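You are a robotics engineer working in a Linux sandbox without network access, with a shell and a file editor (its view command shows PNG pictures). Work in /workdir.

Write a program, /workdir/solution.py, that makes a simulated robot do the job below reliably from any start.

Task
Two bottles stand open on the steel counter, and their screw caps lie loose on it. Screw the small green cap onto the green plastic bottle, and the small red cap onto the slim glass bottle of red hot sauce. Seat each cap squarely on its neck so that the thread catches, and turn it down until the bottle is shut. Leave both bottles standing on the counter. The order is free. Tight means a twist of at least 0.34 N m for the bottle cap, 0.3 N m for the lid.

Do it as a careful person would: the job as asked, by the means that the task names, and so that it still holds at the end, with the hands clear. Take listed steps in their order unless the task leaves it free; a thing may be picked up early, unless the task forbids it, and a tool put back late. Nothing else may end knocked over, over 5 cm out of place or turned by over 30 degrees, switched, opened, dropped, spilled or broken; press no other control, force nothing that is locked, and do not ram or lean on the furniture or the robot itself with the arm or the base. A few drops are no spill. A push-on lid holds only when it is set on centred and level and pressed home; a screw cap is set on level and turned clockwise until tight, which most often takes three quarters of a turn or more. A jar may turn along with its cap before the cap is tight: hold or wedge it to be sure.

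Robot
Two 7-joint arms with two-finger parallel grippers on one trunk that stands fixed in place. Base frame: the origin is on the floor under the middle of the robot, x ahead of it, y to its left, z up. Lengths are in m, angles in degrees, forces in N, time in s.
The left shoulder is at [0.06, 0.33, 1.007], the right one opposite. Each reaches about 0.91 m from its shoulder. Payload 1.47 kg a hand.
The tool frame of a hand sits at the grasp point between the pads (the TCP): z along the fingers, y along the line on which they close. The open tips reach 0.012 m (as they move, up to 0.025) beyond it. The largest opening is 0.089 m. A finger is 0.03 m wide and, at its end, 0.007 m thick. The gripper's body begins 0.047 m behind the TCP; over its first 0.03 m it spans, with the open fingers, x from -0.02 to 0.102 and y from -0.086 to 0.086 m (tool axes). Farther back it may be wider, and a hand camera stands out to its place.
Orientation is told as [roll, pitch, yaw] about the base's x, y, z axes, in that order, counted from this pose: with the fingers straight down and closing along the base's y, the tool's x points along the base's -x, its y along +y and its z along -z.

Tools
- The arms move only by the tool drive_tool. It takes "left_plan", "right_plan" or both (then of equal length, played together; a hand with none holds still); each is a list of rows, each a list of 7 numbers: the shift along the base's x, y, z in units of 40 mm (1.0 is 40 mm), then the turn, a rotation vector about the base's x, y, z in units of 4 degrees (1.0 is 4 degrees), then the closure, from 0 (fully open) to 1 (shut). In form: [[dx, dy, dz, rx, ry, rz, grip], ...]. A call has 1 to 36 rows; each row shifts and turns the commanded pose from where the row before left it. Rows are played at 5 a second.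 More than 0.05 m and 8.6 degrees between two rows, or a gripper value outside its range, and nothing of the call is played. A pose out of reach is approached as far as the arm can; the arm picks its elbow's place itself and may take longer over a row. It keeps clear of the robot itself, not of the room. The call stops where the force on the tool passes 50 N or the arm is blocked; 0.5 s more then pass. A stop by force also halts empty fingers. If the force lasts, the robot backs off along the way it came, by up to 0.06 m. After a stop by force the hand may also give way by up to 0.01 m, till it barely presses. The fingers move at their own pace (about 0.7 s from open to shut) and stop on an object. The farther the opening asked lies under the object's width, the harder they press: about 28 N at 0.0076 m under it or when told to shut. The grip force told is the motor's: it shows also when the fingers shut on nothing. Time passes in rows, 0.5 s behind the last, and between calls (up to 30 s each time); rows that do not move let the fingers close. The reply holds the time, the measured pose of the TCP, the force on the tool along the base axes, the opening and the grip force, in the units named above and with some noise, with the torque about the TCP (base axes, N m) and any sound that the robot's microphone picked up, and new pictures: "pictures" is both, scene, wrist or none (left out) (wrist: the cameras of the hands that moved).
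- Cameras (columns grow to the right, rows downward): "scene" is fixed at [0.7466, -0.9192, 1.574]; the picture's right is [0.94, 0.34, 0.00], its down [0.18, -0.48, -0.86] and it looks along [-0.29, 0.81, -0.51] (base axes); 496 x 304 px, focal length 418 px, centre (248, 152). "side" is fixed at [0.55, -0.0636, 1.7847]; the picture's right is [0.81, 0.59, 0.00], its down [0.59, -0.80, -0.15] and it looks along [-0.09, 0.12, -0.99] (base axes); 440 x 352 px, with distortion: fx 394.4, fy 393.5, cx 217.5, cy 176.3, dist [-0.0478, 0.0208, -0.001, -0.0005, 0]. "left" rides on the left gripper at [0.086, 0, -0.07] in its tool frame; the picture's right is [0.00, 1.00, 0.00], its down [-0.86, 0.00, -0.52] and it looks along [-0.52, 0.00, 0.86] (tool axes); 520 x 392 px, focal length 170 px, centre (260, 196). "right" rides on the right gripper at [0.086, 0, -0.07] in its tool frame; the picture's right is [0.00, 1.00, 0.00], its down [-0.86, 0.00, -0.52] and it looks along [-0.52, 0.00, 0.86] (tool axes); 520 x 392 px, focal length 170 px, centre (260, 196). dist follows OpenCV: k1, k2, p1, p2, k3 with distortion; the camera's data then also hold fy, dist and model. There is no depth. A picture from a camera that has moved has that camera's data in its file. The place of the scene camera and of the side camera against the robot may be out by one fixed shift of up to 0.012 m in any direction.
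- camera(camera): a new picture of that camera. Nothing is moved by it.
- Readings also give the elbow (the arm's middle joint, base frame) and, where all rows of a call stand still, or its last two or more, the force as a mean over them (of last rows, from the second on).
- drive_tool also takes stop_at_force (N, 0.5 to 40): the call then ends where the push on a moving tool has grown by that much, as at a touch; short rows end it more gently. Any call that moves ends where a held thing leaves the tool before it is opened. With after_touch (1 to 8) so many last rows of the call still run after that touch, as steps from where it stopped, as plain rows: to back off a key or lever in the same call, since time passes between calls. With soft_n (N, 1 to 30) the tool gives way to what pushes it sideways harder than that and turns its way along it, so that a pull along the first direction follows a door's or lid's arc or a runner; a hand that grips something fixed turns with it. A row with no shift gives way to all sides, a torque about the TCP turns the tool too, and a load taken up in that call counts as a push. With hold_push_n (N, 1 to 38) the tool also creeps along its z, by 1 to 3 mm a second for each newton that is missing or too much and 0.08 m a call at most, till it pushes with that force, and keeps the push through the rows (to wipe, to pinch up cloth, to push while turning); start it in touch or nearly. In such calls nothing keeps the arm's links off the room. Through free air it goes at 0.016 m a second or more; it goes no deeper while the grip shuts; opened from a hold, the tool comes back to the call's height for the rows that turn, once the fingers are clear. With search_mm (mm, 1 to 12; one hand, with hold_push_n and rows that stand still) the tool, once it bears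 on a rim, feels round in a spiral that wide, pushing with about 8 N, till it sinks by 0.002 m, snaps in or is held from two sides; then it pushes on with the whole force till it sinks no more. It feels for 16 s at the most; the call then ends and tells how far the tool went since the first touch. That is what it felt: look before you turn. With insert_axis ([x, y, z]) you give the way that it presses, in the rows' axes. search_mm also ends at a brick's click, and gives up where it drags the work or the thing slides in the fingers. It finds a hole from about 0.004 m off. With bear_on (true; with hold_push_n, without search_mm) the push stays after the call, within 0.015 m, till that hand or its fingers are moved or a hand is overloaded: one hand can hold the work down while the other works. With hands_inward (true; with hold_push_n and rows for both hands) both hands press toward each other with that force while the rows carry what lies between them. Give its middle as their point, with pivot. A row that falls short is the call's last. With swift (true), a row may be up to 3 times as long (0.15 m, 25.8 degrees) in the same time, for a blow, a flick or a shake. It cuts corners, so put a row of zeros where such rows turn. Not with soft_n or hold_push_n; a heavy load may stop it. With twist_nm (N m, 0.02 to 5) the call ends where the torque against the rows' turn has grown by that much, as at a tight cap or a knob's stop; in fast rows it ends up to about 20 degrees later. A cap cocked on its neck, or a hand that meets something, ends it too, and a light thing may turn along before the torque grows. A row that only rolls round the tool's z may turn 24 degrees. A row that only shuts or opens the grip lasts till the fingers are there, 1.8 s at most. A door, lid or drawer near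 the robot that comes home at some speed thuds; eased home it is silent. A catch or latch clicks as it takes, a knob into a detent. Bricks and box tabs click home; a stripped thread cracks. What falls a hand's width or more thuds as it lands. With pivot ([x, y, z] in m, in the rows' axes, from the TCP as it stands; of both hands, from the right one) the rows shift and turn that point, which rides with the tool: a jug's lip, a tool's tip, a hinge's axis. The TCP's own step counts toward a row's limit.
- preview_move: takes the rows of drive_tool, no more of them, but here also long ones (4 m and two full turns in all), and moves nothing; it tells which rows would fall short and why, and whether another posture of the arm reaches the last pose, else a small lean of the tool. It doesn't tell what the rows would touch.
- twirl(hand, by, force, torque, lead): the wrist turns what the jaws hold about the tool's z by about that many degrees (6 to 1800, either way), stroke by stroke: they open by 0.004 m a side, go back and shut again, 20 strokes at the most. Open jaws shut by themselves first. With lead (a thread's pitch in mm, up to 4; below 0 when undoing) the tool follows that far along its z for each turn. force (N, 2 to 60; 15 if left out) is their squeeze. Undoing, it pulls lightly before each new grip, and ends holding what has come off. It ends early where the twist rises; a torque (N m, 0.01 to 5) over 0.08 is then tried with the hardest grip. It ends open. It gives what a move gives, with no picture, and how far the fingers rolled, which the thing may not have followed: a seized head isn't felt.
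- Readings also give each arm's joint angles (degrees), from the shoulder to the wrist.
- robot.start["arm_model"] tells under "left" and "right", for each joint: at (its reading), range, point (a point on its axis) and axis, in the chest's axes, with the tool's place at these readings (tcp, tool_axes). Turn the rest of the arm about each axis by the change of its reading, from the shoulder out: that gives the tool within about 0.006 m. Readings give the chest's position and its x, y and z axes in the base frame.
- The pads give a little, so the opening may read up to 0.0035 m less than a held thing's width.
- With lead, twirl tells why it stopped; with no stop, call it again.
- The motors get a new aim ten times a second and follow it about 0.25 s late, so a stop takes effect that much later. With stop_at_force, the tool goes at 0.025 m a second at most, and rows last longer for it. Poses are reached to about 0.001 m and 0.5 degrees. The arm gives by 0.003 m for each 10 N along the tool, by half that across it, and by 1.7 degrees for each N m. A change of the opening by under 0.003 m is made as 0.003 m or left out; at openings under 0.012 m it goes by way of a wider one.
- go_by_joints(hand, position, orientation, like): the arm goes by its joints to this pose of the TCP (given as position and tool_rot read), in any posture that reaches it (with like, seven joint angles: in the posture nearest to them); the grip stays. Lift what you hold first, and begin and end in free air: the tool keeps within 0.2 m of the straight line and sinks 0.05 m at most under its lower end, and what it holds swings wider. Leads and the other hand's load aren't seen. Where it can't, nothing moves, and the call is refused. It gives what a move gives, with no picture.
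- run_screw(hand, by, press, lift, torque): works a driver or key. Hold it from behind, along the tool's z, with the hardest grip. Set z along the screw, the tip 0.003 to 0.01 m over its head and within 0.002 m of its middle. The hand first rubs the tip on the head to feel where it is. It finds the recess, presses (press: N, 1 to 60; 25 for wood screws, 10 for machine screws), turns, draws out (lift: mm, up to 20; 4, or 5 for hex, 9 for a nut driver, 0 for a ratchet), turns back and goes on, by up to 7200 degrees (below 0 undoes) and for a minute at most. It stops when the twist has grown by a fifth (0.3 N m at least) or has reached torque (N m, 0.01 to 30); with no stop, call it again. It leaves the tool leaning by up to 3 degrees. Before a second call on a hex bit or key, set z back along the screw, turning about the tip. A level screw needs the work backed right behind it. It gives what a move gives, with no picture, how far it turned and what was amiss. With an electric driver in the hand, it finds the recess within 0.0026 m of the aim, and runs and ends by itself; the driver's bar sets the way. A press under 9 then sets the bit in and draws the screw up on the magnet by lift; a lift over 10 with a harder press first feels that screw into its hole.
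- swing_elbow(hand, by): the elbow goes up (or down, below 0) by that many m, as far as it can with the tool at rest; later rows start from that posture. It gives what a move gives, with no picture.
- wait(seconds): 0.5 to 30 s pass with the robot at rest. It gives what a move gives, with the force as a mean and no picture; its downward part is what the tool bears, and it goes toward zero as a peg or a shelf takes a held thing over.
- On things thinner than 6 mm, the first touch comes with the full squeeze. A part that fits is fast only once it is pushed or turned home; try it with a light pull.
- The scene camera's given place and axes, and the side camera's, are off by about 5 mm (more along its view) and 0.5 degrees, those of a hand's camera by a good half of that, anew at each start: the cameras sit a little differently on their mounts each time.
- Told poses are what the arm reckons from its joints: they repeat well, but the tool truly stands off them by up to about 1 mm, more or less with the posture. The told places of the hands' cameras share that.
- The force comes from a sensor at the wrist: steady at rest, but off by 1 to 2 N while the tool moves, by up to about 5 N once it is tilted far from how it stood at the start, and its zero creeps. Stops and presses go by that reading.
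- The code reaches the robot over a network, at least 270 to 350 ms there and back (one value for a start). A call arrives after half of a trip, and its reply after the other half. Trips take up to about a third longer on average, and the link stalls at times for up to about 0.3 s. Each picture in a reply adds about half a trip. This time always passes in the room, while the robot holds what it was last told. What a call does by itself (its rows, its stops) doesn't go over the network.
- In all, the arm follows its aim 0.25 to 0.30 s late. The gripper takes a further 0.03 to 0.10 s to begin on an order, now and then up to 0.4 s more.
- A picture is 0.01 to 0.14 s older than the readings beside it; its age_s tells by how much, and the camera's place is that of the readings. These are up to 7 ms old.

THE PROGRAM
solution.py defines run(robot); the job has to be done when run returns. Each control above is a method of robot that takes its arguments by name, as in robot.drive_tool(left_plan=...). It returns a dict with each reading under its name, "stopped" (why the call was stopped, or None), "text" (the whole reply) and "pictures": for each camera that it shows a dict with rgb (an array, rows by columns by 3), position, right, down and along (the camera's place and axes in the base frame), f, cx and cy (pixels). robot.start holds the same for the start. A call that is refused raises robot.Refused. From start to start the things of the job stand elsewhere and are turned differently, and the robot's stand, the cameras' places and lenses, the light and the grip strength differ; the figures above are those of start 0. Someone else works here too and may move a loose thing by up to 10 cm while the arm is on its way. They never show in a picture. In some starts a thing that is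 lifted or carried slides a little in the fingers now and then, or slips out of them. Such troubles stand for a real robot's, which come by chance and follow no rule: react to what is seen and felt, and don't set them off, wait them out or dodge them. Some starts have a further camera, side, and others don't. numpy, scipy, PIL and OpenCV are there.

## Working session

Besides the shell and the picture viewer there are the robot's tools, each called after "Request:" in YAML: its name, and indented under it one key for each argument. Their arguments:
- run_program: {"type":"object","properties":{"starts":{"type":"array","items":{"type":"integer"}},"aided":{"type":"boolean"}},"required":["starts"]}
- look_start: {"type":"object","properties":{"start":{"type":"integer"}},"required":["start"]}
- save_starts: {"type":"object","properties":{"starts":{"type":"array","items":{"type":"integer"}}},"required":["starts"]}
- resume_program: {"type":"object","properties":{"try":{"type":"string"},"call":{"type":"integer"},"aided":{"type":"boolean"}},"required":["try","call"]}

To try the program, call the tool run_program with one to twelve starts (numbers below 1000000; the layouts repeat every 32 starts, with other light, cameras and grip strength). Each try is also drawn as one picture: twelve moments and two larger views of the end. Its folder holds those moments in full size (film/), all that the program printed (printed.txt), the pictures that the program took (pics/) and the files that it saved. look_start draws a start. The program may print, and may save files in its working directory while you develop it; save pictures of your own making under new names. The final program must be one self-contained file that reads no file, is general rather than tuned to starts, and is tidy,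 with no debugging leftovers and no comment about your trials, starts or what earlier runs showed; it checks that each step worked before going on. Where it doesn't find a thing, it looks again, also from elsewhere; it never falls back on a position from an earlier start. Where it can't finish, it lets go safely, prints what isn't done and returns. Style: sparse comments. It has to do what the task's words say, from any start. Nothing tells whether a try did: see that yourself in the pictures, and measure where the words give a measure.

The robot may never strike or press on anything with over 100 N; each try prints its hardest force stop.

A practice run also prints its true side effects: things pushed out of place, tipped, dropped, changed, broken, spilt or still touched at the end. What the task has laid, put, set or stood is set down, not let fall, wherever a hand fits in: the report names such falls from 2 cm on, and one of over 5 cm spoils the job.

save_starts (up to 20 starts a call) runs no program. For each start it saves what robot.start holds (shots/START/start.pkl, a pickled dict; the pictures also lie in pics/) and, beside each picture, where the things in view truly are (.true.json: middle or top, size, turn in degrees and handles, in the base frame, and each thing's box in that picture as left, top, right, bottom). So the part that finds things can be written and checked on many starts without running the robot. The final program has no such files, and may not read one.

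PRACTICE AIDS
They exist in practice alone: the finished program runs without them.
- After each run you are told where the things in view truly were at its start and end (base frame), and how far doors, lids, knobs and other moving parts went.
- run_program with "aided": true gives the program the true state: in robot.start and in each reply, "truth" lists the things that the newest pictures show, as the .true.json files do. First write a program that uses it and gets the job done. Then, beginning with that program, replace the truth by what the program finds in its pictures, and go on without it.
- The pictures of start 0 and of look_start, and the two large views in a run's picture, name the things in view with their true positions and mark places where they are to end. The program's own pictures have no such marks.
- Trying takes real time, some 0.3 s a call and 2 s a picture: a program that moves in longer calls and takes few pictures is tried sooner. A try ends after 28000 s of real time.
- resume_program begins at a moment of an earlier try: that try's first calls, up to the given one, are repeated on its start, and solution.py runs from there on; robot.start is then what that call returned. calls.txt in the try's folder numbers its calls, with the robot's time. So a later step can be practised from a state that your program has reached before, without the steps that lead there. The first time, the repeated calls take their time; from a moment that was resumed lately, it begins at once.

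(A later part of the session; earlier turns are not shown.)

View /workdir/v/scene_a.png

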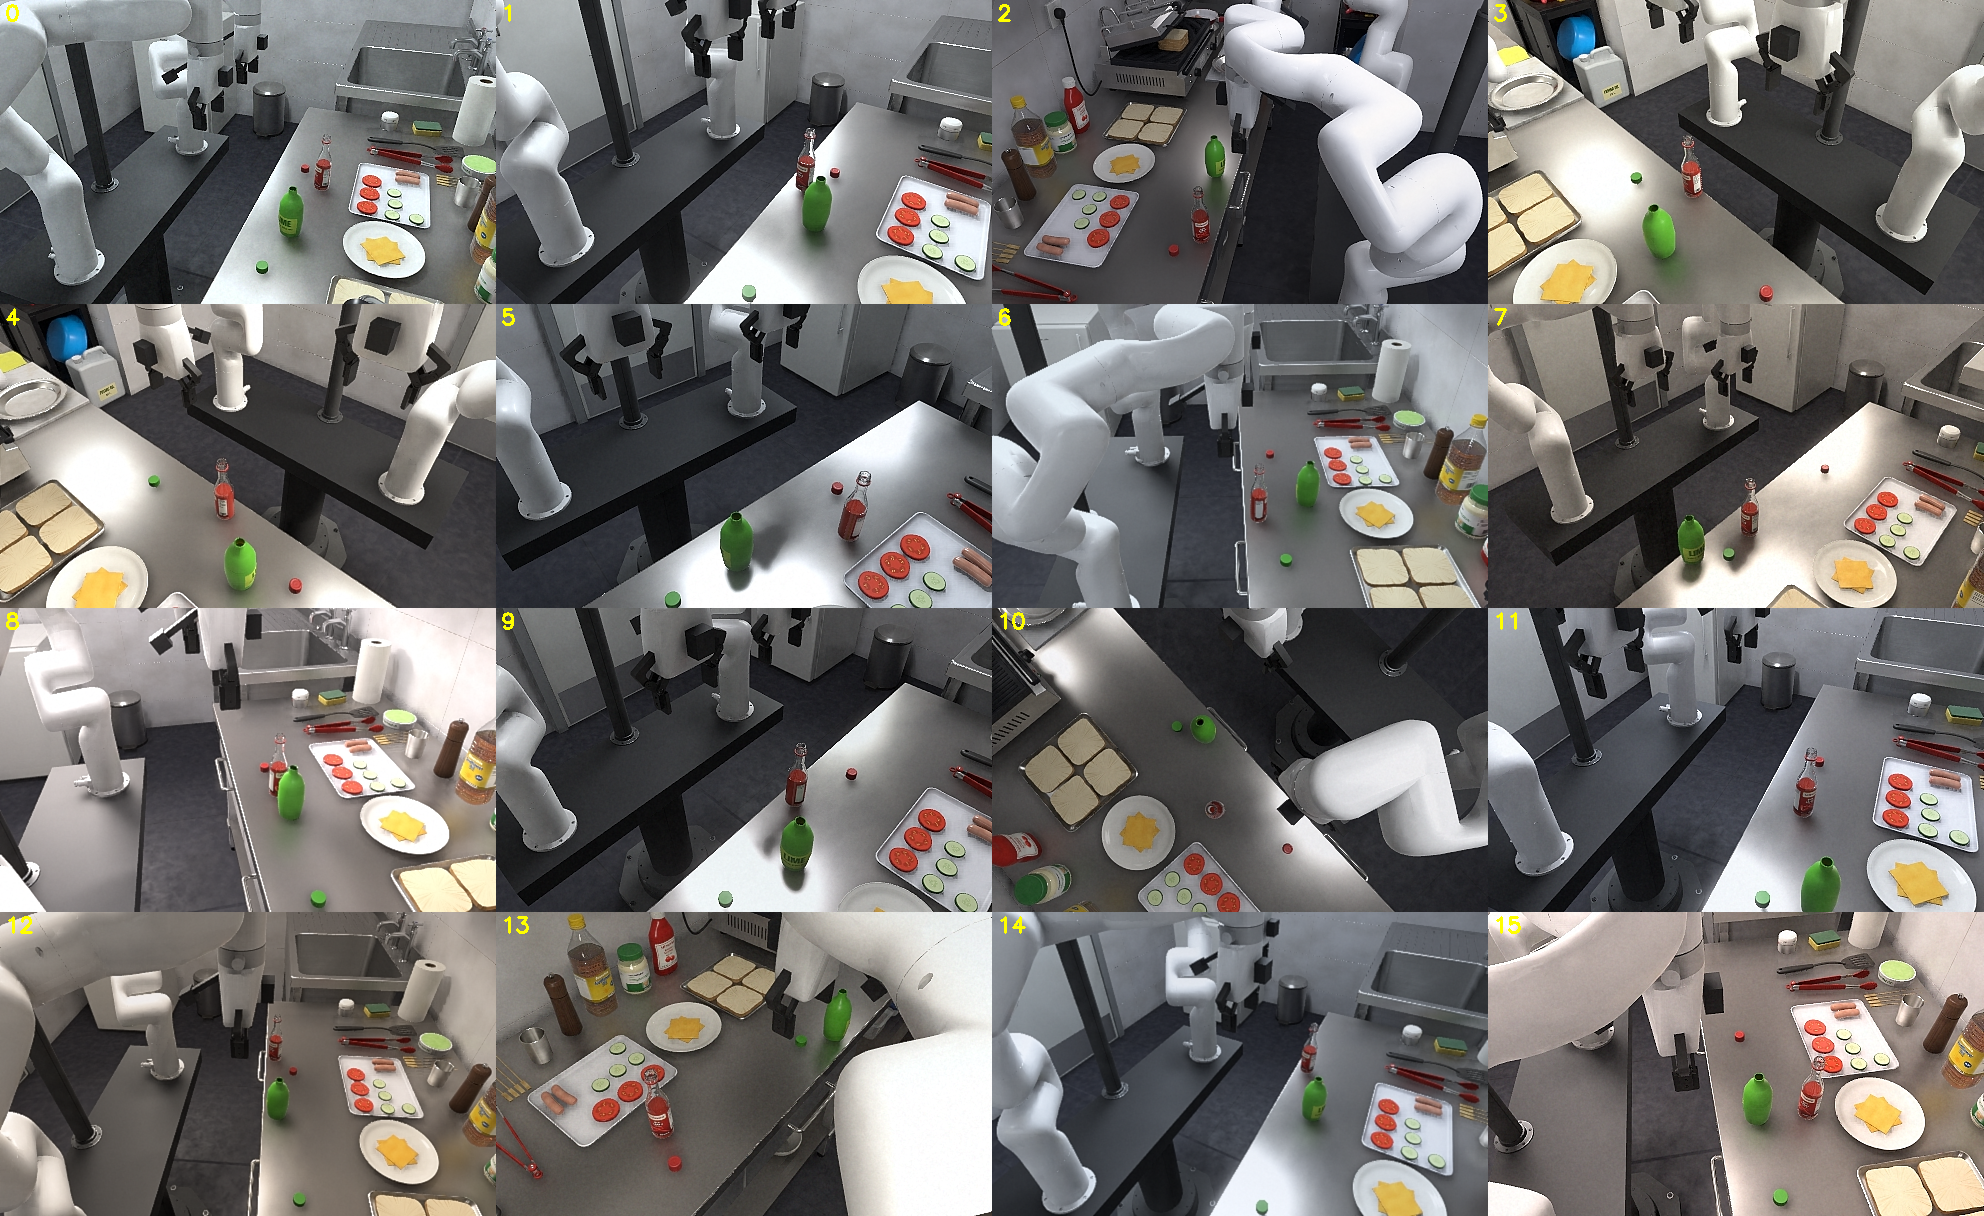

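View /workdir/v/right_a.png

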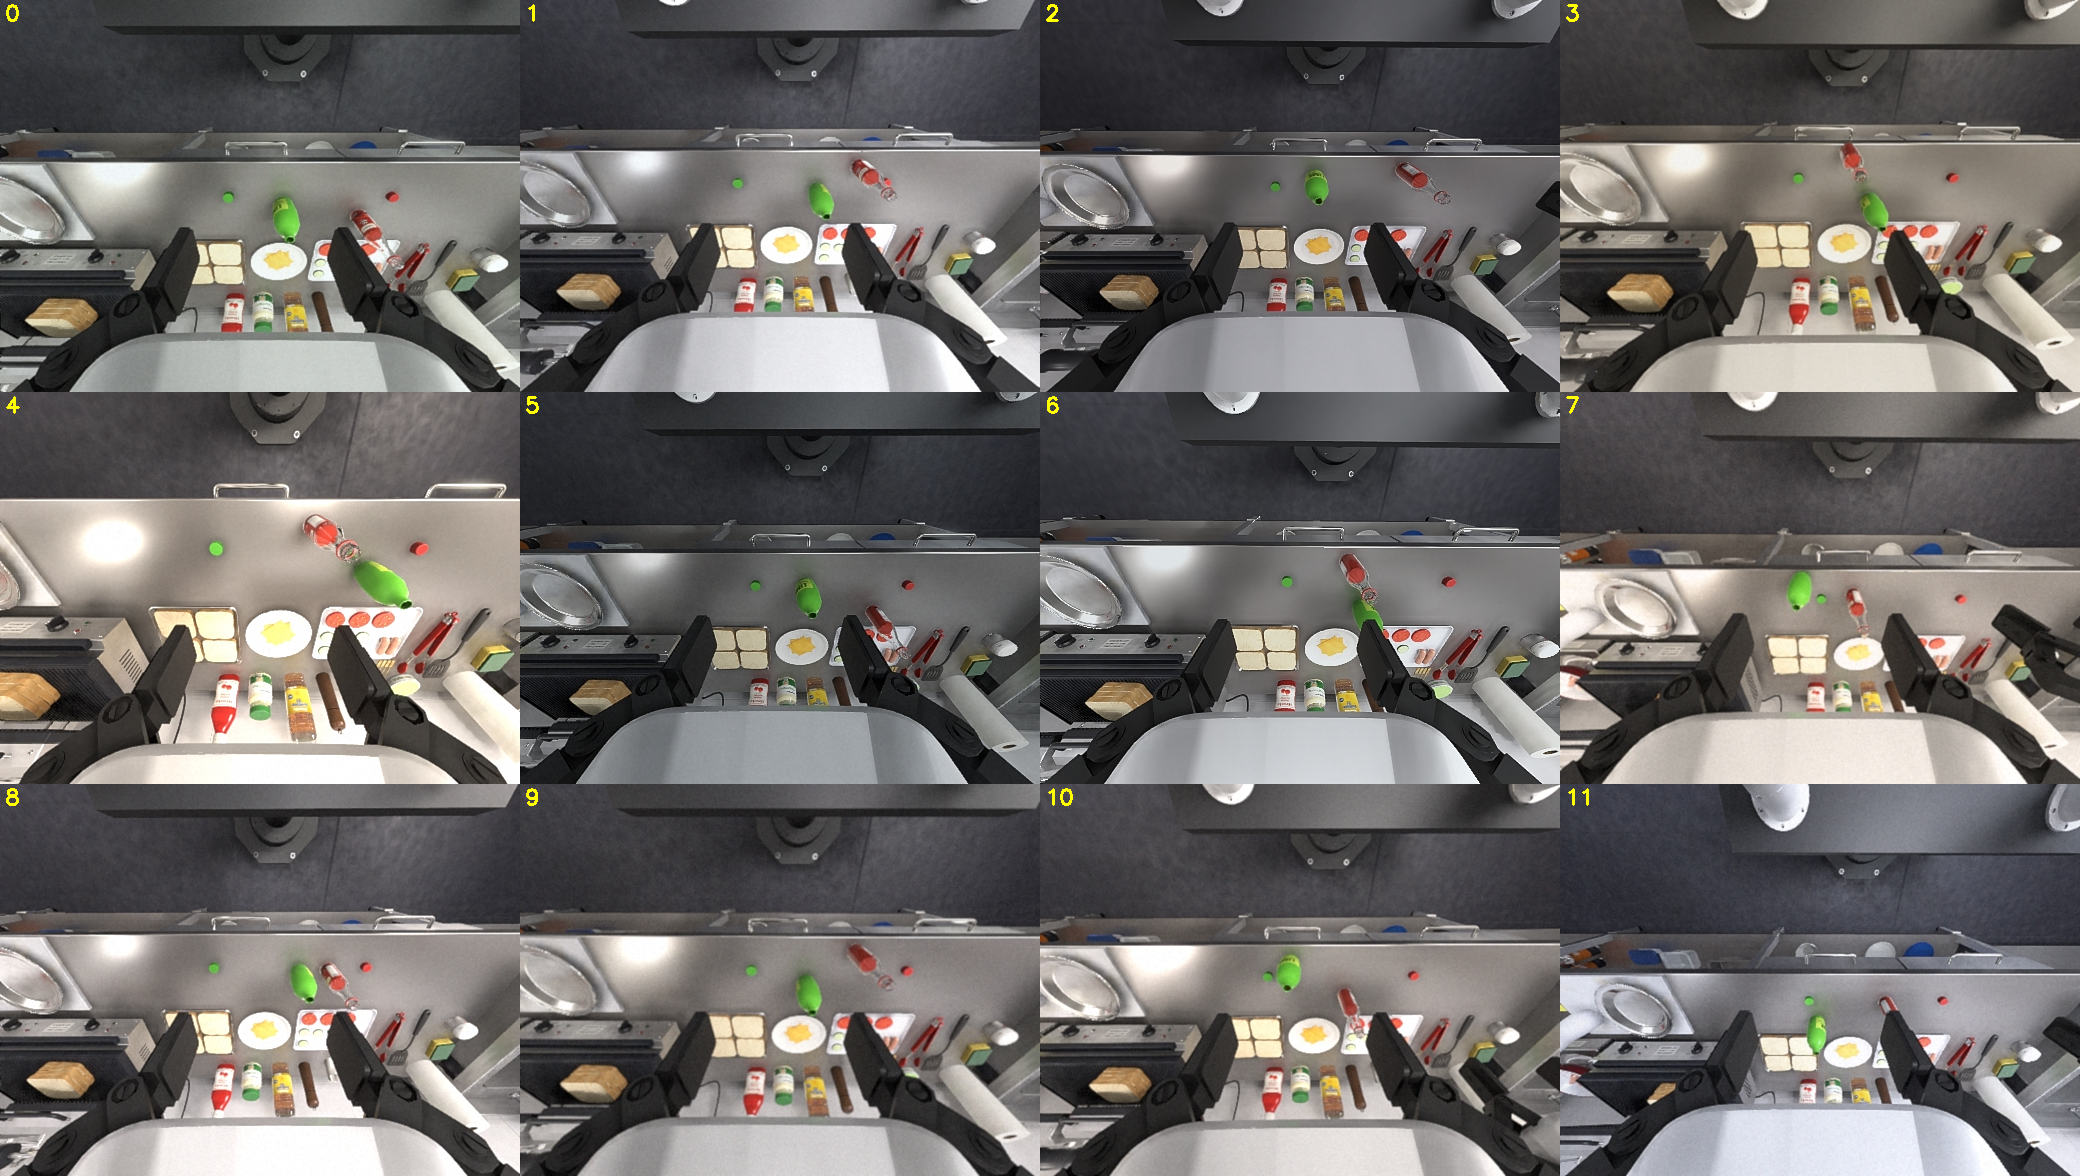

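```bash
cd /workdir; cat > crop.py <<'E'
import sys, cv2, numpy as np
# usage: crop.py out scale file[:x0,y0,x1,y1] ...
out=sys.argv[1]; sc=float(sys.argv[2]); ims=[]
for a in sys.argv[3:]:
    f,_,b=a.partition(':'); im=cv2.imread(f)
    if b:
        x0,y0,x1,y1=map(int,b.split(',')); im=im[y0:y1,x0:x1]
    ims.append(cv2.resize(im,None,fx=sc,fy=sc,interpolation=cv2.INTER_CUBIC))
rows=[];cur=[];w=0
for im in ims:
    if cur and w+im.shape[1]>1600: rows.append(cur);cur=[];w=0
    cur.append(im);w+=im.shape[1]
rows.append(cur)
W=max(sum(i.shape[1] for i in r) for r in rows)
R=[]
for r in rows:
    h=max(i.shape[0] for i in r)
    x=np.hstack([cv2.copyMakeBorder(i,0,h-i.shape[0],0,0,0) for i in r])
    R.append(cv2.copyMakeBorder(x,0,0,0,W-x.shape[1],0))
cv2.imwrite(out,np.vstack(R))
E
python3 crop.py v/a.png 3 shots/0/pics/000_scene.png:120,0,350,250 shots/4/pics/000_scene.png:100,0,400,300; for i in 0 1 2 3 4 5; do cat shots/$i/pics/000_right.json; echo; done
```

```text
{"position": [0.2792, -0.1384, 1.2171], "right": [0.0007, 1.0, -0.0005], "down": [0.8553, -0.0003, 0.5182], "along": [0.5182, -0.0008, -0.8553], "f": 170.0, "cx": 260.0, "cy": 196.0, "age_s": 0.032}
{"position": [0.2929, -0.0983, 1.2806], "right": [0.0017, 1.0, -0.0003], "down": [0.8565, -0.0013, 0.5163], "along": [0.5163, -0.0011, -0.8565], "f": 170.0, "cx": 260.0, "cy": 196.0, "age_s": 0.034}
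{"position": [0.2749, -0.1502, 1.2874], "right": [0.0011, 1.0, -0.0007], "down": [0.8552, -0.0005, 0.5183], "along": [0.5183, -0.0012, -0.8552], "f": 170.0, "cx": 260.0, "cy": 196.0, "age_s": 0.048}
{"position": [0.2676, -0.1673, 1.2719], "right": [0.0, 1.0, -0.0002], "down": [0.8558, 0.0001, 0.5174], "along": [0.5174, -0.0001, -0.8558], "f": 170.0, "cx": 260.0, "cy": 196.0, "age_s": 0.097}
{"position": [0.4071, -0.0798, 1.1922], "right": [-0.0004, 1.0, 0.0003], "down": [0.8559, 0.0003, 0.5172], "along": [0.5172, 0.0004, -0.8559], "f": 170.0, "cx": 260.0, "cy": 196.0, "age_s": 0.016}
{"position": [0.2718, -0.1578, 1.2471], "right": [0.0018, 1.0, 0.0003], "down": [0.8567, -0.0017, 0.5159], "along": [0.5159, -0.0007, -0.8567], "f": 170.0, "cx": 260.0, "cy": 196.0, "age_s": 0.065}
```

View /workdir/v/a.png

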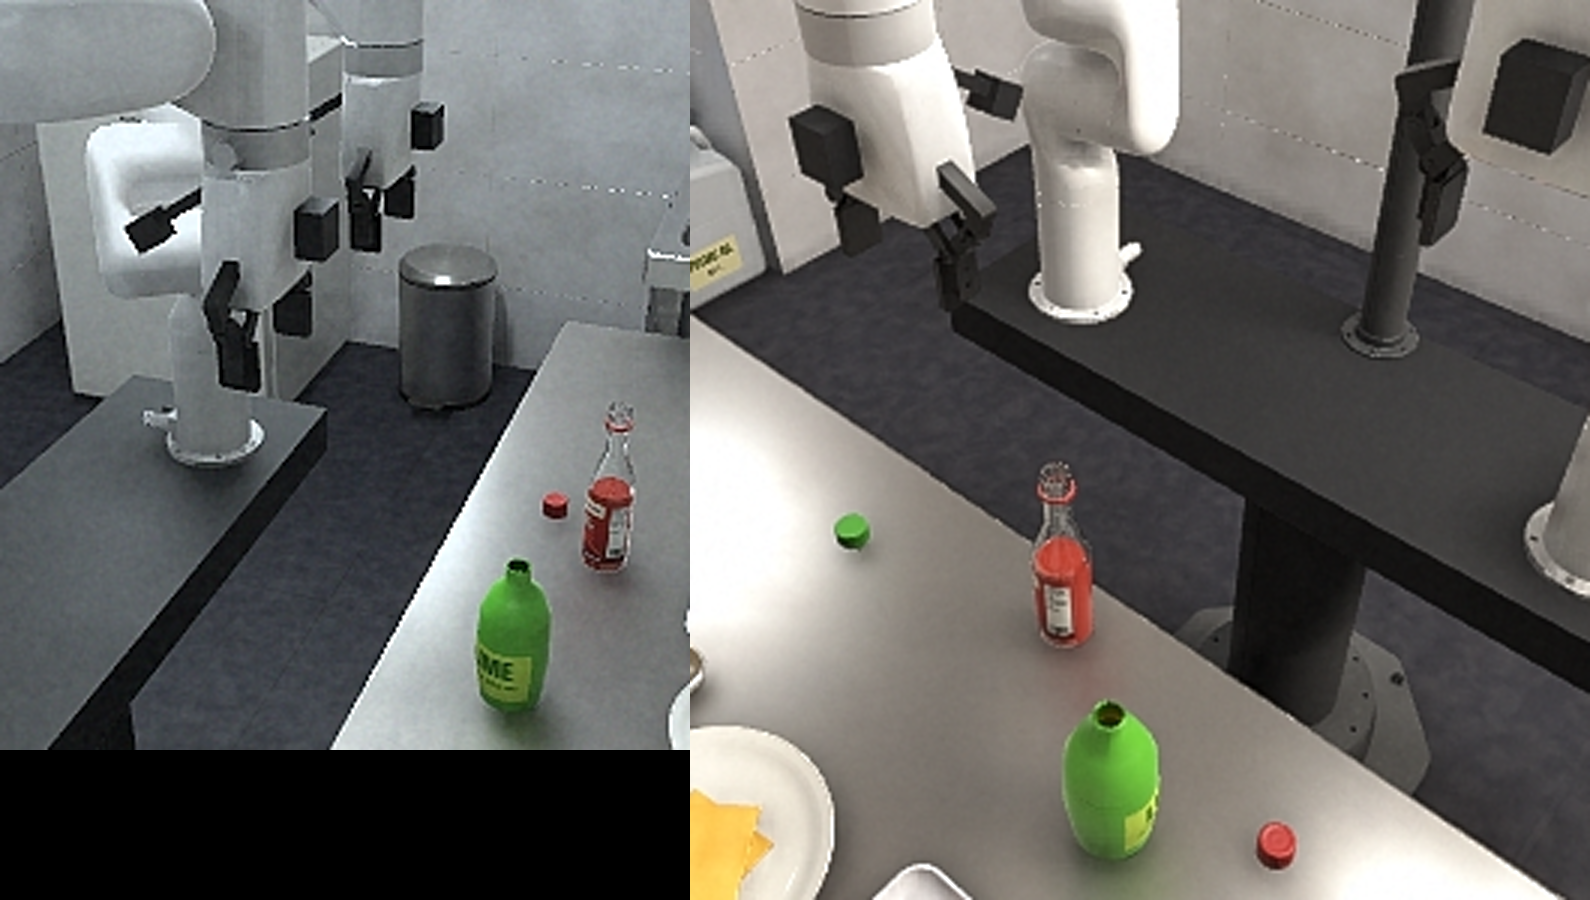

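```bash
cd /workdir; cat > kin.py <<'E'
import numpy as np
from scipy.spatial.transform import Rotation as Rot

DOWN = np.diag([-1.0, 1.0, -1.0])
Z = np.array([0.0, 0.0, 1.0])

def rot_of(rpy):
    return Rot.from_euler("xyz", rpy, degrees=True).as_matrix() @ DOWN

def rpy_of(R):
    import warnings
    with warnings.catch_warnings():
        warnings.simplefilter("ignore")
        return Rot.from_matrix(R @ DOWN.T).as_euler("xyz", degrees=True)

def top_rot(yaw):
    return rot_of([0, 0, yaw])

def side_rot(yaw, dip):
    a, d = np.radians([yaw, dip])
    z = np.array([np.cos(a) * np.cos(d), np.sin(a) * np.cos(d), -np.sin(d)])
    x = np.array([np.cos(a) * np.sin(d), np.sin(a) * np.sin(d), np.cos(d)])
    return np.column_stack([x, np.cross(z, x), z])

class Arm:
    def __init__(self, start, hand):
        m = start["arm_model"][hand]
        C = np.array(start["chest axes"], float).T
        c = np.array(start["chest position"], float)
        self.q0 = np.radians(m["at"])
        self.lo, self.hi = np.radians(m["range"]).T
        self.pts = np.array(m["point"]) @ C.T + c
        ax = np.array(m["axis"]) @ C.T
        self.ax = ax / np.linalg.norm(ax, axis=1)[:, None]
        self.tcp = C @ m["tcp"] + c
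        self.R = Rot.from_matrix(C @ np.array(m["tool_axes"]).T).as_matrix()
        self.K = np.array([np.cross(np.eye(3), a) for a in self.ax])
        self.K2 = self.K @ self.K

    def fk(self, q):
        d = (q - self.q0)[:, None, None]
        steps = np.eye(3) + np.sin(d) * self.K + (1 - np.cos(d)) * self.K2
        R, t = np.eye(3), np.zeros(3)
        pts, ax = np.empty((7, 3)), np.empty((7, 3))
        for i in range(7):
            pts[i], ax[i] = R @ self.pts[i] + t, R @ self.ax[i]
            R = R @ steps[i]
            t = pts[i] - R @ self.pts[i]
        return R @ self.tcp + t, R @ self.R, pts, ax

    def ik(self, p, R, q, n=60, margin=0.05):
        q = q.copy()
        for _ in range(n):
            P, Q, pts, ax = self.fk(q)
            e = np.r_[p - P, 0.3 * Rot.from_matrix(R @ Q.T).as_rotvec()]
            if np.linalg.norm(e) < 2e-4:
                return q
            J = np.vstack([np.cross(ax, P - pts).T, 0.3 * ax.T])
            dq = J.T @ np.linalg.solve(J @ J.T + 3e-4 * np.eye(6), e)
            q = np.clip(q + dq * min(1, 0.4 / np.abs(dq).max()), self.lo + margin, self.hi - margin)
        return None
E
cat > t1.py <<'E'
import pickle, numpy as np
from kin import *
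np.set_printoptions(precision=3,suppress=True,linewidth=200)
s=pickle.load(open('shots/0/start.pkl','rb'))
s1=pickle.load(open('shots/16/start.pkl','rb'))
for h in ['left','right']:
    A=Arm(s,h)
    print(A.fk(np.radians(s1[h+'_joint angles']))[0], s1[h+'_position'], s1[h+'_joint angles'])
    P,R,pts,ax=A.fk(np.zeros(7)); print(P,R,pts,ax,sep='\n')
rng=np.random.default_rng(0)
A=Arm(s,'left')
for tgt in [(0.559,-0.075),(0.47,0.15)]:
  for yaw in [30,0,-30,-60,-90]:
    print(tgt,yaw)
    sols=[]
    for k in range(60):
        q0=rng.uniform(A.lo,A.hi); q0[0]=rng.uniform(-0.5,1.5); q0[1]=rng.uniform(-0.5,1); q0[2]=rng.uniform(-1,1); q0[3]=rng.uniform(0.5,2)
        q=A.ik(np.r_[tgt,0.87],side_rot(yaw,8),q0)
        if q is None: continue
        P,R,pts,ax=A.fk(q)
        sols.append((pts[5][2]+0.2*pts[3][2],np.degrees(q).round(),pts[5],pts[3]))
    sols.sort(key=lambda x:-x[0])
    for x in sols[:2]+sols[len(sols)//2:][:1]: print('   ',len(sols),*x[1:])
E
python3 t1.py
```

```text
[0.38  0.098 1.193] [0.3796, 0.0977, 1.1925] [42.7, -11.2, -5.6, 91.3, -1.1, 99.9, -142.9]
[-0.041  0.33   1.889]
[[-1. -0. -0.]
 [ 0. -1.  0.]
 [-0.  0.  1.]]
[[ 0.06   0.33   1.007]
 [ 0.06   0.33   1.007]
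 [ 0.06   0.33   1.3  ]
 [ 0.113  0.33   1.3  ]
 [ 0.035  0.33   1.642]
 [ 0.035  0.33   1.642]
 [-0.041  0.33   1.739]]
[[ 0.  0. -1.]
 [ 0.  1.  0.]
 [-0. -0. -1.]
 [ 0.  1.  0.]
 [ 0.  0. -1.]
 [ 0.  1.  0.]
 [ 0. -0. -1.]]
[ 0.293 -0.656  1.151] [0.2927, -0.656, 1.1511] [-25.7, -14.2, -23.8, 100.0, -5.7, 93.1, 130.9]
[-0.041 -0.33   1.889]
[[-1. -0.  0.]
 [ 0. -1. -0.]
 [ 0. -0.  1.]]
[[ 0.06  -0.33   1.007]
 [ 0.06  -0.33   1.007]
 [ 0.06  -0.33   1.3  ]
 [ 0.113 -0.33   1.3  ]
 [ 0.035 -0.33   1.642]
 [ 0.035 -0.33   1.642]
 [-0.041 -0.33   1.739]]
[[ 0.  0.  1.]
 [ 0.  1.  0.]
 [-0.  0.  1.]
 [ 0.  1.  0.]
 [-0.  0.  1.]
 [ 0.  1.  0.]
 [ 0. -0.  1.]]
(0.559, -0.075) 30
    24 [ 57.  50.   5.  87. -87.  87. 137.] [ 0.328 -0.148  0.959] [0.197 0.111 1.156]
    24 [ 66.  50.  -8.  87. -79.  81. 136.] [ 0.328 -0.148  0.959] [0.17  0.097 1.156]
    24 [  25.   66.   54.   89. -121.  116.  131.] [ 0.325 -0.144  0.954] [0.296 0.174 1.1  ]
(0.559, -0.075) 0
    53 [  76.   37.  -24.  113. -111.   54.  156.] [ 0.324 -0.044  0.973] [0.134 0.128 1.213]
    53 [  73.   36.  -21.  113. -112.   56.  156.] [ 0.324 -0.044  0.973] [0.14  0.133 1.215]
    53 [-14. 104.  82. 121. 172. 107.  92.] [0.315 0.001 0.908] [0.347 0.35  0.929]
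(0.559, -0.075) -30
    32 [  42.   27.    1.  125. -164.   55.  172.] [0.362 0.051 0.979] [0.194 0.209 1.244]
    32 [  75.   32.  -33.  123. -162.   50. -172.] [0.351 0.033 0.979] [0.137 0.15  1.231]
    32 [  1.  74.  58. 117.   3. -80. -55.] [ 0.311 -0.004  0.861] [0.349 0.283 1.061]
(0.559, -0.075) -60
    42 [  12.   31.   19.  121.  142.   52. -170.] [0.431 0.121 0.979] [0.244 0.273 1.234]
    42 [   8.   31.   23.  121.  142.   51. -172.] [0.433 0.122 0.979] [0.249 0.281 1.232]
    42 [ 109.  112.  -81.  127. -166.   79.  -82.] [0.371 0.1   0.894] [0.022 0.06  0.889]
(0.559, -0.075) -90
    48 [  11.   40.   11.  106.   98.   66. -146.] [0.517 0.161 0.967] [0.281 0.276 1.2  ]
    48 [   6.   40.   17.  106.   96.   63. -147.] [0.517 0.161 0.967] [0.285 0.29  1.197]
    48 [  82.  106.  -85.  112. -172.  120.  -93.] [0.483 0.169 0.909] [0.15  0.059 0.923]
(0.47, 0.15) 30
    49 [ 57.  18.  -3. 141. -92.  80. 159.] [0.253 0.056 0.975] [0.139 0.211 1.268]
    49 [ 64.  19.  -9. 141. -91.  78. 159.] [0.254 0.056 0.975] [0.131 0.205 1.268]
    49 [-30. 102.  74. 149. 172. 150. 100.] [0.222 0.094 0.917] [0.331 0.427 0.931]
(0.47, 0.15) 0
    39 [  60.    7.  -16.  160. -134.   71.  171.] [0.236 0.162 0.979] [0.115 0.265 1.292]
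    39 [  58.    7.  -14.  160. -134.   71.  171.] [0.236 0.162 0.979] [0.116 0.265 1.292]
    39 [-60.  82.  68. 165. 172. 104. 105.] [0.228 0.223 0.925] [0.25  0.559 1.026]
(0.47, 0.15) -30
    6 [  90.    7.  -69.  165.  170.   71. -171.] [0.261 0.257 0.979] [0.11  0.274 1.295]
    6 [ 112. -113. -114.  165.  -15.  -71. -110.] [0.226 0.209 0.93 ] [0.202 0.554 0.872]
    6 [ 122.  -94. -118.  163.  -21.  -77.  -88.] [0.22  0.207 0.902] [0.254 0.551 0.96 ]
(0.47, 0.15) -60
    48 [ -30.   12.   27.  153.  113.   70. -167.] [0.338 0.344 0.978] [0.166 0.364 1.283]
    48 [ -19.   11.   16.  153.  113.   72. -166.] [0.337 0.344 0.978] [0.166 0.351 1.284]
    48 [ -86.  -93.  111.  160. -172.  127. -102.] [0.284 0.323 0.919] [0.089 0.036 0.973]
(0.47, 0.15) -90
    48 [   1.   25.  -10.  131.   81.   90. -156.] [0.439 0.385 0.973] [0.23  0.336 1.251]
    48 [   0.   25.   -9.  131.   81.   89. -156.] [0.439 0.385 0.973] [0.23  0.337 1.251]
    48 [  68.  106.  -79.  138. -172.  161.  -99.] [0.395 0.393 0.917] [0.214 0.092 0.915]
```

```bash
cd /workdir; cat > exp_lib.py <<'E'

import pickle
np.set_printoptions(precision=4,suppress=True,linewidth=200)
OTHER={'left':'right','right':'left'}
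class Bot:
    def __init__(self, robot):
        self.r=robot; self.s=dict(robot.start); self.grip={'left':0.0,'right':0.0}; self.n=0
        if 'arm_model' in robot.start: self.arm={h:Arm(robot.start,h) for h in OTHER}
    def call(self,name,show=False,**kw):
        o=getattr(self.r,name)(**kw)
        self.s.update(o)
        if show: print(name,{k:v for k,v in kw.items() if 'plan' not in k},'->',o['text'],[k for k in o if not k.startswith(('left_','right_'))])
        elif o['stopped']: print(name,'STOPPED',o['stopped'])
        return o
    def pose(self,h): return np.array(self.s[h+'_position']), rot_of(self.s[h+'_tool_rot'])
    def q(self,h): return np.radians(self.s[h+'_joint angles'])
    def brief(self,h,tag=''):
        s=self.s; print(tag,h,'t',s['time_s'],s[h+'_position'],s[h+'_tool_rot'],'F',s[h+'_wrist_force'],'T',s[h+'_torque'],'w',s[h+'_grip_width'],s[h+'_grip_force'],'q',s[h+'_joint angles'])
    def move(self,h,p=None,R=None,grip=None,step=0.03,show=False,**kw):
        p0,R0=self.pose(h)
        if grip is not None: self.grip[h]=grip
        d=np.zeros(3) if p is None else np.array(p)-p0
        w=np.zeros(3) if R is None else Rot.from_matrix(R@R0.T).as_rotvec(degrees=True)
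        n=int(max(1,np.ceil(np.linalg.norm(d)/step),np.ceil(np.linalg.norm(w)/7)))
        rows=[list(np.r_[d/n/0.04,w/n/4,self.grip[h]])]*n
        for k in range(0,n,36):
            o=self.call('drive_tool',show=show,pictures='none',**{h+'_plan':rows[k:k+36]},**kw)
            if o['stopped']: break
        return o
    def shot(self,cam,tag=''):
        o=self.call('camera',camera=cam)
        pic=o['pictures'][cam]
        pickle.dump(dict(pic=pic,s={k:v for k,v in self.s.items() if k not in('pictures','arm_model')}),open(f'shot_{self.n:02d}_{cam}_{tag}.pkl','wb')); self.n+=1
        return pic
    def truth(self):
        self.T=getattr(self,'T',{})
        for t in self.s.get('truth',[]): self.T[t['name']]=t
        return self.T
    def best_ik(self,h,p,R):
        A=self.arm[h]; rng=np.random.default_rng(0); best=None
        for k in range(30):
            q0=rng.uniform(A.lo,A.hi); q0[0]=rng.uniform(-0.5,1.5); q0[1]=rng.uniform(-0.5,1); q0[2]=rng.uniform(-.3,.3); q0[3]=rng.uniform(0.5,2)
            q=A.ik(p,R,q0)
            if q is None: continue
            pts=A.fk(q)[2]; sc=pts[5][2]+0.2*pts[3][2]
            if best is None or sc>best[0]: best=(sc,q)
        return best[1]
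E
cat > e1.py <<'E'

def run(robot):
    b=Bot(robot)
    print(robot.start.get('truth'))
    T=b.truth()
    c=np.array(T['lime juice bottle']['centre']); c[2]=0.875
    R=side_rot(-55,5); z=R[:,2]
    b.move('right',[0.40,-0.42,1.12],show=True)
    p=c-0.12*z+0.18*Z
    q=b.best_ik('left',p,R); print(np.degrees(q))
    b.call('go_by_joints',show=True,hand='left',position=list(p),orientation=list(rpy_of(R)),like=list(np.degrees(q)))
    b.shot('scene'); b.shot('left')
    b.move('left',c-0.12*z,R,stop_at_force=10); b.brief('left')
    b.shot('left');b.shot('scene');b.shot('side')
    b.move('left',c-0.06*z,R,stop_at_force=10); b.brief('left')
    b.shot('left')
    b.move('left',c,R,stop_at_force=10); b.brief('left')
    b.shot('left')
    b.move('left',grip=0.33,show=True)
    b.shot('left');b.shot('scene')
    cap=np.array(T['bottle cap']['centre'])
    for dz in [0.15,0.06,0.003]:
        b.move('right',cap+dz*Z,top_rot(0),grip=0.4); b.brief('right'); b.shot('right')
    b.move('right',grip=1,show=True); b.shot('right')
    b.move('right',cap+0.18*Z); b.brief('right'); b.shot('right')
    top=np.r_[c[:2],0.943]
    b.move('right',top+0.03*Z,top_rot(35)); b.brief('right'); b.shot('right'); b.shot('left'); b.shot('scene')
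    print(b.s['truth'])
E
cat kin.py exp_lib.py e1.py > solution.py
```

```text
(no output)
```

Request:
run_program:
  starts: [0]
  aided: true

```text
start 0: the program ran to its end; ended at 44 s after 29 calls; force stops 1, the hardest at 50 N; side effects: lime bottle is still touched; lime bottle/cap is still touched; picture: runs/003_start0/film.png
truly, at the start (base frame, m): lime juice bottle middle [0.559, -0.075, 0.871], turned -28.0 degrees; hot sauce bottle middle [0.599, 0.156, 0.891], turned -52.0 degrees; lid middle [0.53, 0.23, 0.809], turned 180.0 degrees; bottle cap middle [0.53, -0.23, 0.808], turned 180.0 degrees
truly, at the end (base frame, m): lime juice bottle middle [0.559, -0.075, 0.872], turned -27.0 degrees; hot sauce bottle middle [0.599, 0.156, 0.891], turned -52.0 degrees; bottle cap middle [0.558, -0.075, 0.955], turned -145.0 degrees; right counter drawer middle [0.604, -0.153, 0.676], slid to 0.0 (shut 0.0, open 0.38); slice of cheese middle [0.8, -0.075, 0.811]; slice of cheese middle [0.8, -0.075, 0.808]; side plate middle [0.8, -0.075, 0.81], turned 180.0 degrees; slice of tomato middle [0.745, 0.09, 0.808], turned 180.0 degrees; slice of bread middle [0.761, -0.263, 0.81]; slice of cucumber middle [0.815, 0.08, 0.807], turned 180.0 degrees; slice of tomato middle [0.745, 0.16, 0.808], turned -140.0 degrees; lid middle [0.53, 0.23, 0.809], turned 180.0 degrees; slice of cucumber middle [0.82, 0.135, 0.807], turned -130.0 degrees; slice of tomato middle [0.745, 0.23, 0.808], turned -100.0 degrees; slice of cucumber middle [0.88, 0.085, 0.807], turned -30.0 degrees; salad tray middle [0.805, 0.185, 0.807], turned 180.0 degrees
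truly, parts that move: right counter drawer slides from 0 (shut) to 380 (open) mm: 0 at the start, 0 to 0 on the way, 0 at the end
, 93.9, -18.8, 70.6, -175.4]
[{'name': 'lime juice bottle', 'centre': [0.559, -0.075, 0.872], 'size': [0.066, 0.064, 0.143], 'yaw': -27.0, 'tilt': 0, 'foot_top_z': [0.8, 0.943]}, {'name': 'hot sauce bottle', 'centre': [0.599, 0.156, 0.891], 'size': [0.046, 0.046, 0.183], 'yaw': -52.0, 'tilt': 0, 'foot_top_z': [0.8, 0.983]}, {'name': 'bottle cap', 'centre': [0.558, -0.075, 0.955], 'size': [0.029, 0.029, 0.016], 'yaw': -145.0, 'tilt': 0, 'foot_top_z': [0.947, 0.963]}, {'name': 'right counter drawer', 'centre': [0.604, -0.153, 0.676], 'handles': [[0.409, -0.153, 0.695]], 'moves': 'slides', 'axis': [-1.0, 0.0, 0.0], 'now': 0.0, 'shut_open': [0.0, 0.38]}, {'name': 'slice of cheese', 'centre': [0.8, -0.075, 0.811], 'corners': [[0.795, -0.131, 0.81], [0.856, -0.08, 0.81], [0.805, -0.02, 0.81], [0.744, -0.07, 0.81]], 'top_z': 0.812}, {'name': 'slice of cheese', 'centre': [0.8, -0.075, 0.808], 'corners': [[0.766, -0.12, 0.808], [0.845, -0.109, 0.808], [0.834, -0.031, 0.808], [0.755, -0.042, 0.808]], 'top_z': 0.809}, {'name': 'side plate', 'centre': [0.8, -0.075, 0.81], 'size': [0.2, 0.197, 0.02], 'yaw': 180.0, 'tilt': 0, 'foot_top_z': [0.8, 0.82]}, {'name': 'slice of tomato', 'centre': [0.745, 0.09, 0.808], 'size': [0.058, 0.058, 0.008], 'yaw': 180.0, 'tilt': 0, 'foot_top_z': [0.804, 0.812]}, {'name': 'slice of bread', 'centre': [0.761, -0.263, 0.81], 'corners': [[0.713, -0.309, 0.812], [0.807, -0.308, 0.81], [0.808, -0.217, 0.811], [0.713, -0.213, 0.813]], 'top_z': 0.816}, {'name': 'slice of cucumber', 'centre': [0.815, 0.08, 0.807], 'size': [0.042, 0.042, 0.006], 'yaw': 180.0, 'tilt': 0, 'foot_top_z': [0.804, 0.81]}, {'name': 'slice of tomato', 'centre':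 [0.745, 0.16, 0.808], 'size': [0.06, 0.06, 0.008], 'yaw': -140.0, 'tilt': 0, 'foot_top_z': [0.804, 0.812]}, {'name': 'lid', 'centre': [0.53, 0.23, 0.809], 'size': [0.028, 0.028, 0.018], 'yaw': 180.0, 'tilt': 0, 'foot_top_z': [0.8, 0.818]}, {'name': 'slice of cucumber', 'centre': [0.82, 0.135, 0.807], 'size': [0.042, 0.042, 0.006], 'yaw': -130.0, 'tilt': 0, 'foot_top_z': [0.804, 0.81]}, {'name': 'slice of tomato', 'centre': [0.745, 0.23, 0.808], 'size': [0.062, 0.062, 0.008], 'yaw': -100.0, 'tilt': 0, 'foot_top_z': [0.804, 0.812]}, {'name': 'slice of cucumber', 'centre': [0.88, 0.085, 0.807], 'size': [0.042, 0.042, 0.006], 'yaw': -30.0, 'tilt': 0, 'foot_top_z': [0.804, 0.81]}, {'name': 'salad tray', 'centre': [0.805, 0.185, 0.807], 'size': [0.22, 0.28, 0.014], 'yaw': 180.0, 'tilt': 0, 'foot_top_z': [0.8, 0.814]}]
```

```bash
cd /workdir; cut -c1-900 runs/003_start0/printed.txt | sed -n 2,200p | head -n -1; ls runs/003_start0 runs/003_start0/pics; cat runs/003_start0/calls.txt | cut -c1-150
```

```text
drive_tool {'pictures': 'none'} -> time_s: 2.7
left_position: [0.3422, 0.1906, 1.1271]
left_tool_rot: [0.1, -0.1, -0.1]
left_wrist_force: [-0.6, 0.1, 0.0]
left_torque: [-0.02, -0.1, 0.0]
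left_grip_width: 0.0889
left_grip_force: 0.1
left_joint angles: [53.5, -32.3, -18.3, 118.2, -9.8, 92.8, -142.6]
left_elbow: [0.0051, 0.432, 1.2811]
right_position: [0.3998, -0.4198, 1.1206]
right_tool_rot: [0.1, 0.0, 0.0]
right_wrist_force: [-0.3, 0.3, 0.1]
right_torque: [-0.03, -0.06, 0.0]
right_grip_width: 0.0889
right_grip_force: 0.0
right_joint angles: [53.4, -39.6, -44.2, 112.9, -26.5, 97.0, -166.9]
right_elbow: [-0.0049, -0.4789, 1.257]
right joints allow a turn about the tool's z of: [360.0, -50.0]
chest position: [0.0001, 0.0001, 1.0069]
chest axes: [[1.0, 0.0, 0.0001], [0.0, 1.0, -0.0001], [-0.0001, 0.0001, 1.0]] ['stopped', 'text', 'time_s', "right joints allow a turn about the tool's z of", 'chest position', 'chest axes', 'truth', 'pictures']
[  91.4805  -28.7543  -59.2853  139.4137  142.2941   25.6637 -172.1352]
go_by_joints {'hand': 'left', 'position': [np.float64(0.4904327434188077), np.float64(0.022924190814205006), np.float64(1.0654586891297189)], 'orientation': [np.float64(2.5444437451708134e-14), np.float64(85.0), np.float64(125.00000000000004)], 'like': [np.float64(91.48050178891178), np.float64(-28.75428167567305), np.float64(-59.28529187286474), np.float64(139.41368401682703), np.float64(142.29411839052372), np.float64(25.66369413334071), np.float64(-172.1352110243459)]} -> time_s: 6.8
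left_position: [0.4899, 0.0232, 1.0649]
left_tool_rot: [0.0, 84.9, 125.1]
left_wrist_force: [-0.3, 0.5, 0.0]
left_torque: [-0.11, -0.06, -0.01]
left_grip_width: 0.0889
left_grip_force: 0.1
left_joint angles: [84.5, -24.4, -53.2, 140.4, 140.3, 28.8, -166.2]
left_elbow: [0.0932, 0.4259, 1.287]
right_position: [0.3997, -0.4202, 1.1204]
right_tool_rot: [0.0, 0.0, -0.1]
right_wrist_force: [0.1, 0.1, 0.2]
right_torque: [-0.01, 0.01, 0.01]
right_grip_width: 0.0889
right_grip_force: 0.1
right_joint angles: [53.3, -39.6, -44.2, 112.9, -26.6, 97.0, -166.9]
right_elbow: [-0.005, -0.478, 1.257]
chest position: [0.0002, 0.0, 1.0069]
chest axes: [[1.0, 0.0, 0.0], [0.0, 1.0, 0.0], [0.0, 0.0, 1.0]] ['stopped', 'text', 'time_s', 'chest position', 'chest axes', 'truth', 'pictures']
 left t 15.8 [0.4916, 0.023, 0.8864] [-0.1, 84.9, 125.0] F [-0.5, 0.5, -0.3] T [-0.15, -0.09, 0.01] w 0.0889 0.1 q [80.5, 23.3, -55.1, 148.8, 152.0, 78.3, -155.2]
 left t 20.5 [0.5237, -0.0263, 0.8798] [0.3, 84.9, 125.3] F [-0.5, 0.6, -0.1] T [-0.12, -0.06, 0.0] w 0.0889 0.2 q [79.6, 31.7, -49.9, 138.5, 158.3, 74.9, -150.7]
 left t 24.2 [0.5593, -0.0745, 0.8755] [1.3, 85.2, 126.0] F [-0.5, 0.6, 0.1] T [-0.1, -0.06, 0.01] w 0.0889 0.0 q [76.6, 39.0, -45.3, 126.4, 161.7, 70.3, -147.2]
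drive_tool {'pictures': 'none'} -> time_s: 26.7
left_position: [0.5595, -0.0752, 0.8756]
left_tool_rot: [0.4, 85.4, 125.1]
left_wrist_force: [0.5, -1.0, 2.3]
left_mean force: [-0.04, -0.26, 0.98]
left_torque: [-0.15, -0.1, -0.04]
left_grip_width: 0.0637
left_grip_force: 11.0
left_joint angles: [76.5, 39.1, -45.2, 126.3, 161.8, 70.4, -147.3]
left_elbow: [0.1458, 0.1311, 1.2111]
right_position: [0.3997, -0.4202, 1.1204]
right_tool_rot: [0.0, 0.0, -0.1]
right_wrist_force: [0.1, 0.1, 0.1]
right_mean force: [0.19, 0.08, -0.07]
right_torque: [-0.01, 0.01, 0.01]
right_grip_width: 0.0889
right_grip_force: 0.0
right_joint angles: [53.3, -39.6, -44.2, 112.9, -26.6, 97.0, -166.9]
right_elbow: [-0.005, -0.478, 1.257]
left joints allow a turn about the tool's z of: [50.0, -360.0]
chest position: [0.0002, 0.0, 1.0069]
chest axes: [[1.0, 0.0, 0.0], [0.0, 1.0, 0.0], [0.0, 0.0, 1.0]] ['stopped', 'text', 'time_s', "left joints allow a turn about the tool's z of", 'chest position', 'chest axes', 'truth', 'pictures']
 right t 30.7 [0.53, -0.2299, 0.9579] [-0.1, 0.1, 0.0] F [0.0, 0.1, -0.2] T [-0.01, 0.01, 0.0] w 0.0529 0.1 q [72.7, 5.6, -62.4, 115.3, 5.5, 62.3, -172.1]
 right t 32.6 [0.5301, -0.2298, 0.8684] [0.0, 0.1, -0.1] F [0.1, -0.1, 0.2] T [0.02, 0.01, 0.01] w 0.0529 0.1 q [50.0, 12.0, -39.2, 122.7, 10.1, 48.5, -175.2]
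drive_tool STOPPED stopped in row 2 (right hand): the force on the tool passed its limit at 50 N (the readings are from after the stop); the commanded pose is now the measured one
 right t 34.6 [0.53, -0.2299, 0.8227] [0.0, 0.2, -0.1] F [0.2, -0.2, 0.8] T [0.01, 0.01, -0.01] w 0.0529 0.0 q [36.1, 15.6, -24.5, 124.8, 9.8, 41.6, -174.9]
drive_tool {'pictures': 'none'} -> time_s: 36.6
left_position: [0.5593, -0.0746, 0.8755]
left_tool_rot: [-0.3, 85.2, 124.5]
left_wrist_force: [-0.4, 1.0, -0.2]
left_mean force: [-0.62, 0.94, 0.09]
left_torque: [-0.11, -0.1, 0.0]
left_grip_width: 0.0634
left_grip_force: 10.7
left_joint angles: [76.6, 39.0, -45.3, 126.4, 161.7, 70.3, -147.3]
left_elbow: [0.146, 0.1309, 1.211]
right_position: [0.5316, -0.2306, 0.8252]
right_tool_rot: [-0.1, 0.2, -0.2]
right_wrist_force: [-0.3, -1.3, 5.4]
right_mean force: [-0.5, -0.98, 3.97]
right_torque: [-0.01, -0.06, -0.02]
right_grip_width: 0.0288
right_grip_force: 27.6
right_joint angles: [36.0, 15.6, -24.6, 124.3, 9.6, 42.1, -174.8]
right_elbow: [0.174, -0.2741, 1.276]
right joints allow a turn about the tool's z of: [360.0, 0.0]
chest position: [0.0001, 0.0, 1.0069]
chest axes: [[1.0, 0.0, 0.0001], [0.0, 1.0, 0.0], [-0.0001, 0.0, 1.0]]
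stops so far: 1, the hardest at 50 N ['stopped', 'text', 'time_s', "right joints allow a turn about the tool's z of", 'chest position', 'chest axes', 'stops so far', 'truth', 'pictures']
 right t 39.2 [0.5284, -0.2291, 0.9849] [-0.1, 0.3, 0.0] F [-0.1, 0.1, -0.2] T [-0.01, -0.01, 0.0] w 0.0288 27.9 q [36.2, 1.5, -24.3, 112.3, 0.6, 66.6, -168.3]
 right t 42.6 [0.5587, -0.0746, 0.9726] [-0.1, -0.3, 35.0] F [-0.1, -0.1, -0.1] T [0.02, -0.01, 0.0] w 0.0288 28.4 q [-12.9, 23.7, 48.6, 93.9, -18.8, 70.6, -175.4]
runs/003_start0:
calls.txt
film
film.png
pics
printed.txt
shot_00_scene_.pkl
shot_01_left_.pkl
shot_02_left_.pkl
shot_03_scene_.pkl
shot_04_side_.pkl
shot_05_left_.pkl
shot_06_left_.pkl
shot_07_left_.pkl
shot_08_scene_.pkl
shot_09_right_.pkl
shot_10_right_.pkl
shot_11_right_.pkl
shot_12_right_.pkl
shot_13_right_.pkl
shot_14_right_.pkl
shot_15_left_.pkl
shot_16_scene_.pkl
solution.py

runs/003_start0/pics:
000_left.json
000_left.png
000_right.json
000_right.png
000_scene.json
000_scene.png
000_side.json
000_side.png
004_scene.json
004_scene.png
005_left.json
005_left.png
008_left.json
008_left.png
009_scene.json
009_scene.png
010_side.json
010_side.png
012_left.json
012_left.png
015_left.json
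015_left.png
017_left.json
017_left.png
018_scene.json
018_scene.png
020_right.json
020_right.png
023_right.json
023_right.png
025_right.json
025_right.png
027_right.json
027_right.png
030_right.json
030_right.png
032_right.json
032_right.png
033_left.json
033_left.png
034_scene.json
034_scene.png
1 2.7 s drive_tool
2 6.8 s go_by_joints
3 7.1 s camera
4 7.6 s camera
5 15.8 s drive_tool
6 16.1 s camera
7 16.6 s camera
8 17.1 s camera
9 20.5 s drive_tool
10 20.8 s camera
11 24.2 s drive_tool
12 24.5 s camera
13 26.7 s drive_tool
14 27.0 s camera
15 27.5 s camera
16 30.7 s drive_tool
17 31.1 s camera
18 32.6 s drive_tool
19 33.0 s camera
20 34.6 s drive_tool
21 34.9 s camera
22 36.6 s drive_tool
23 37.0 s camera
24 39.2 s drive_tool
25 39.5 s camera
26 42.6 s drive_tool
27 43.0 s camera
28 43.4 s camera
29 43.9 s camera
```

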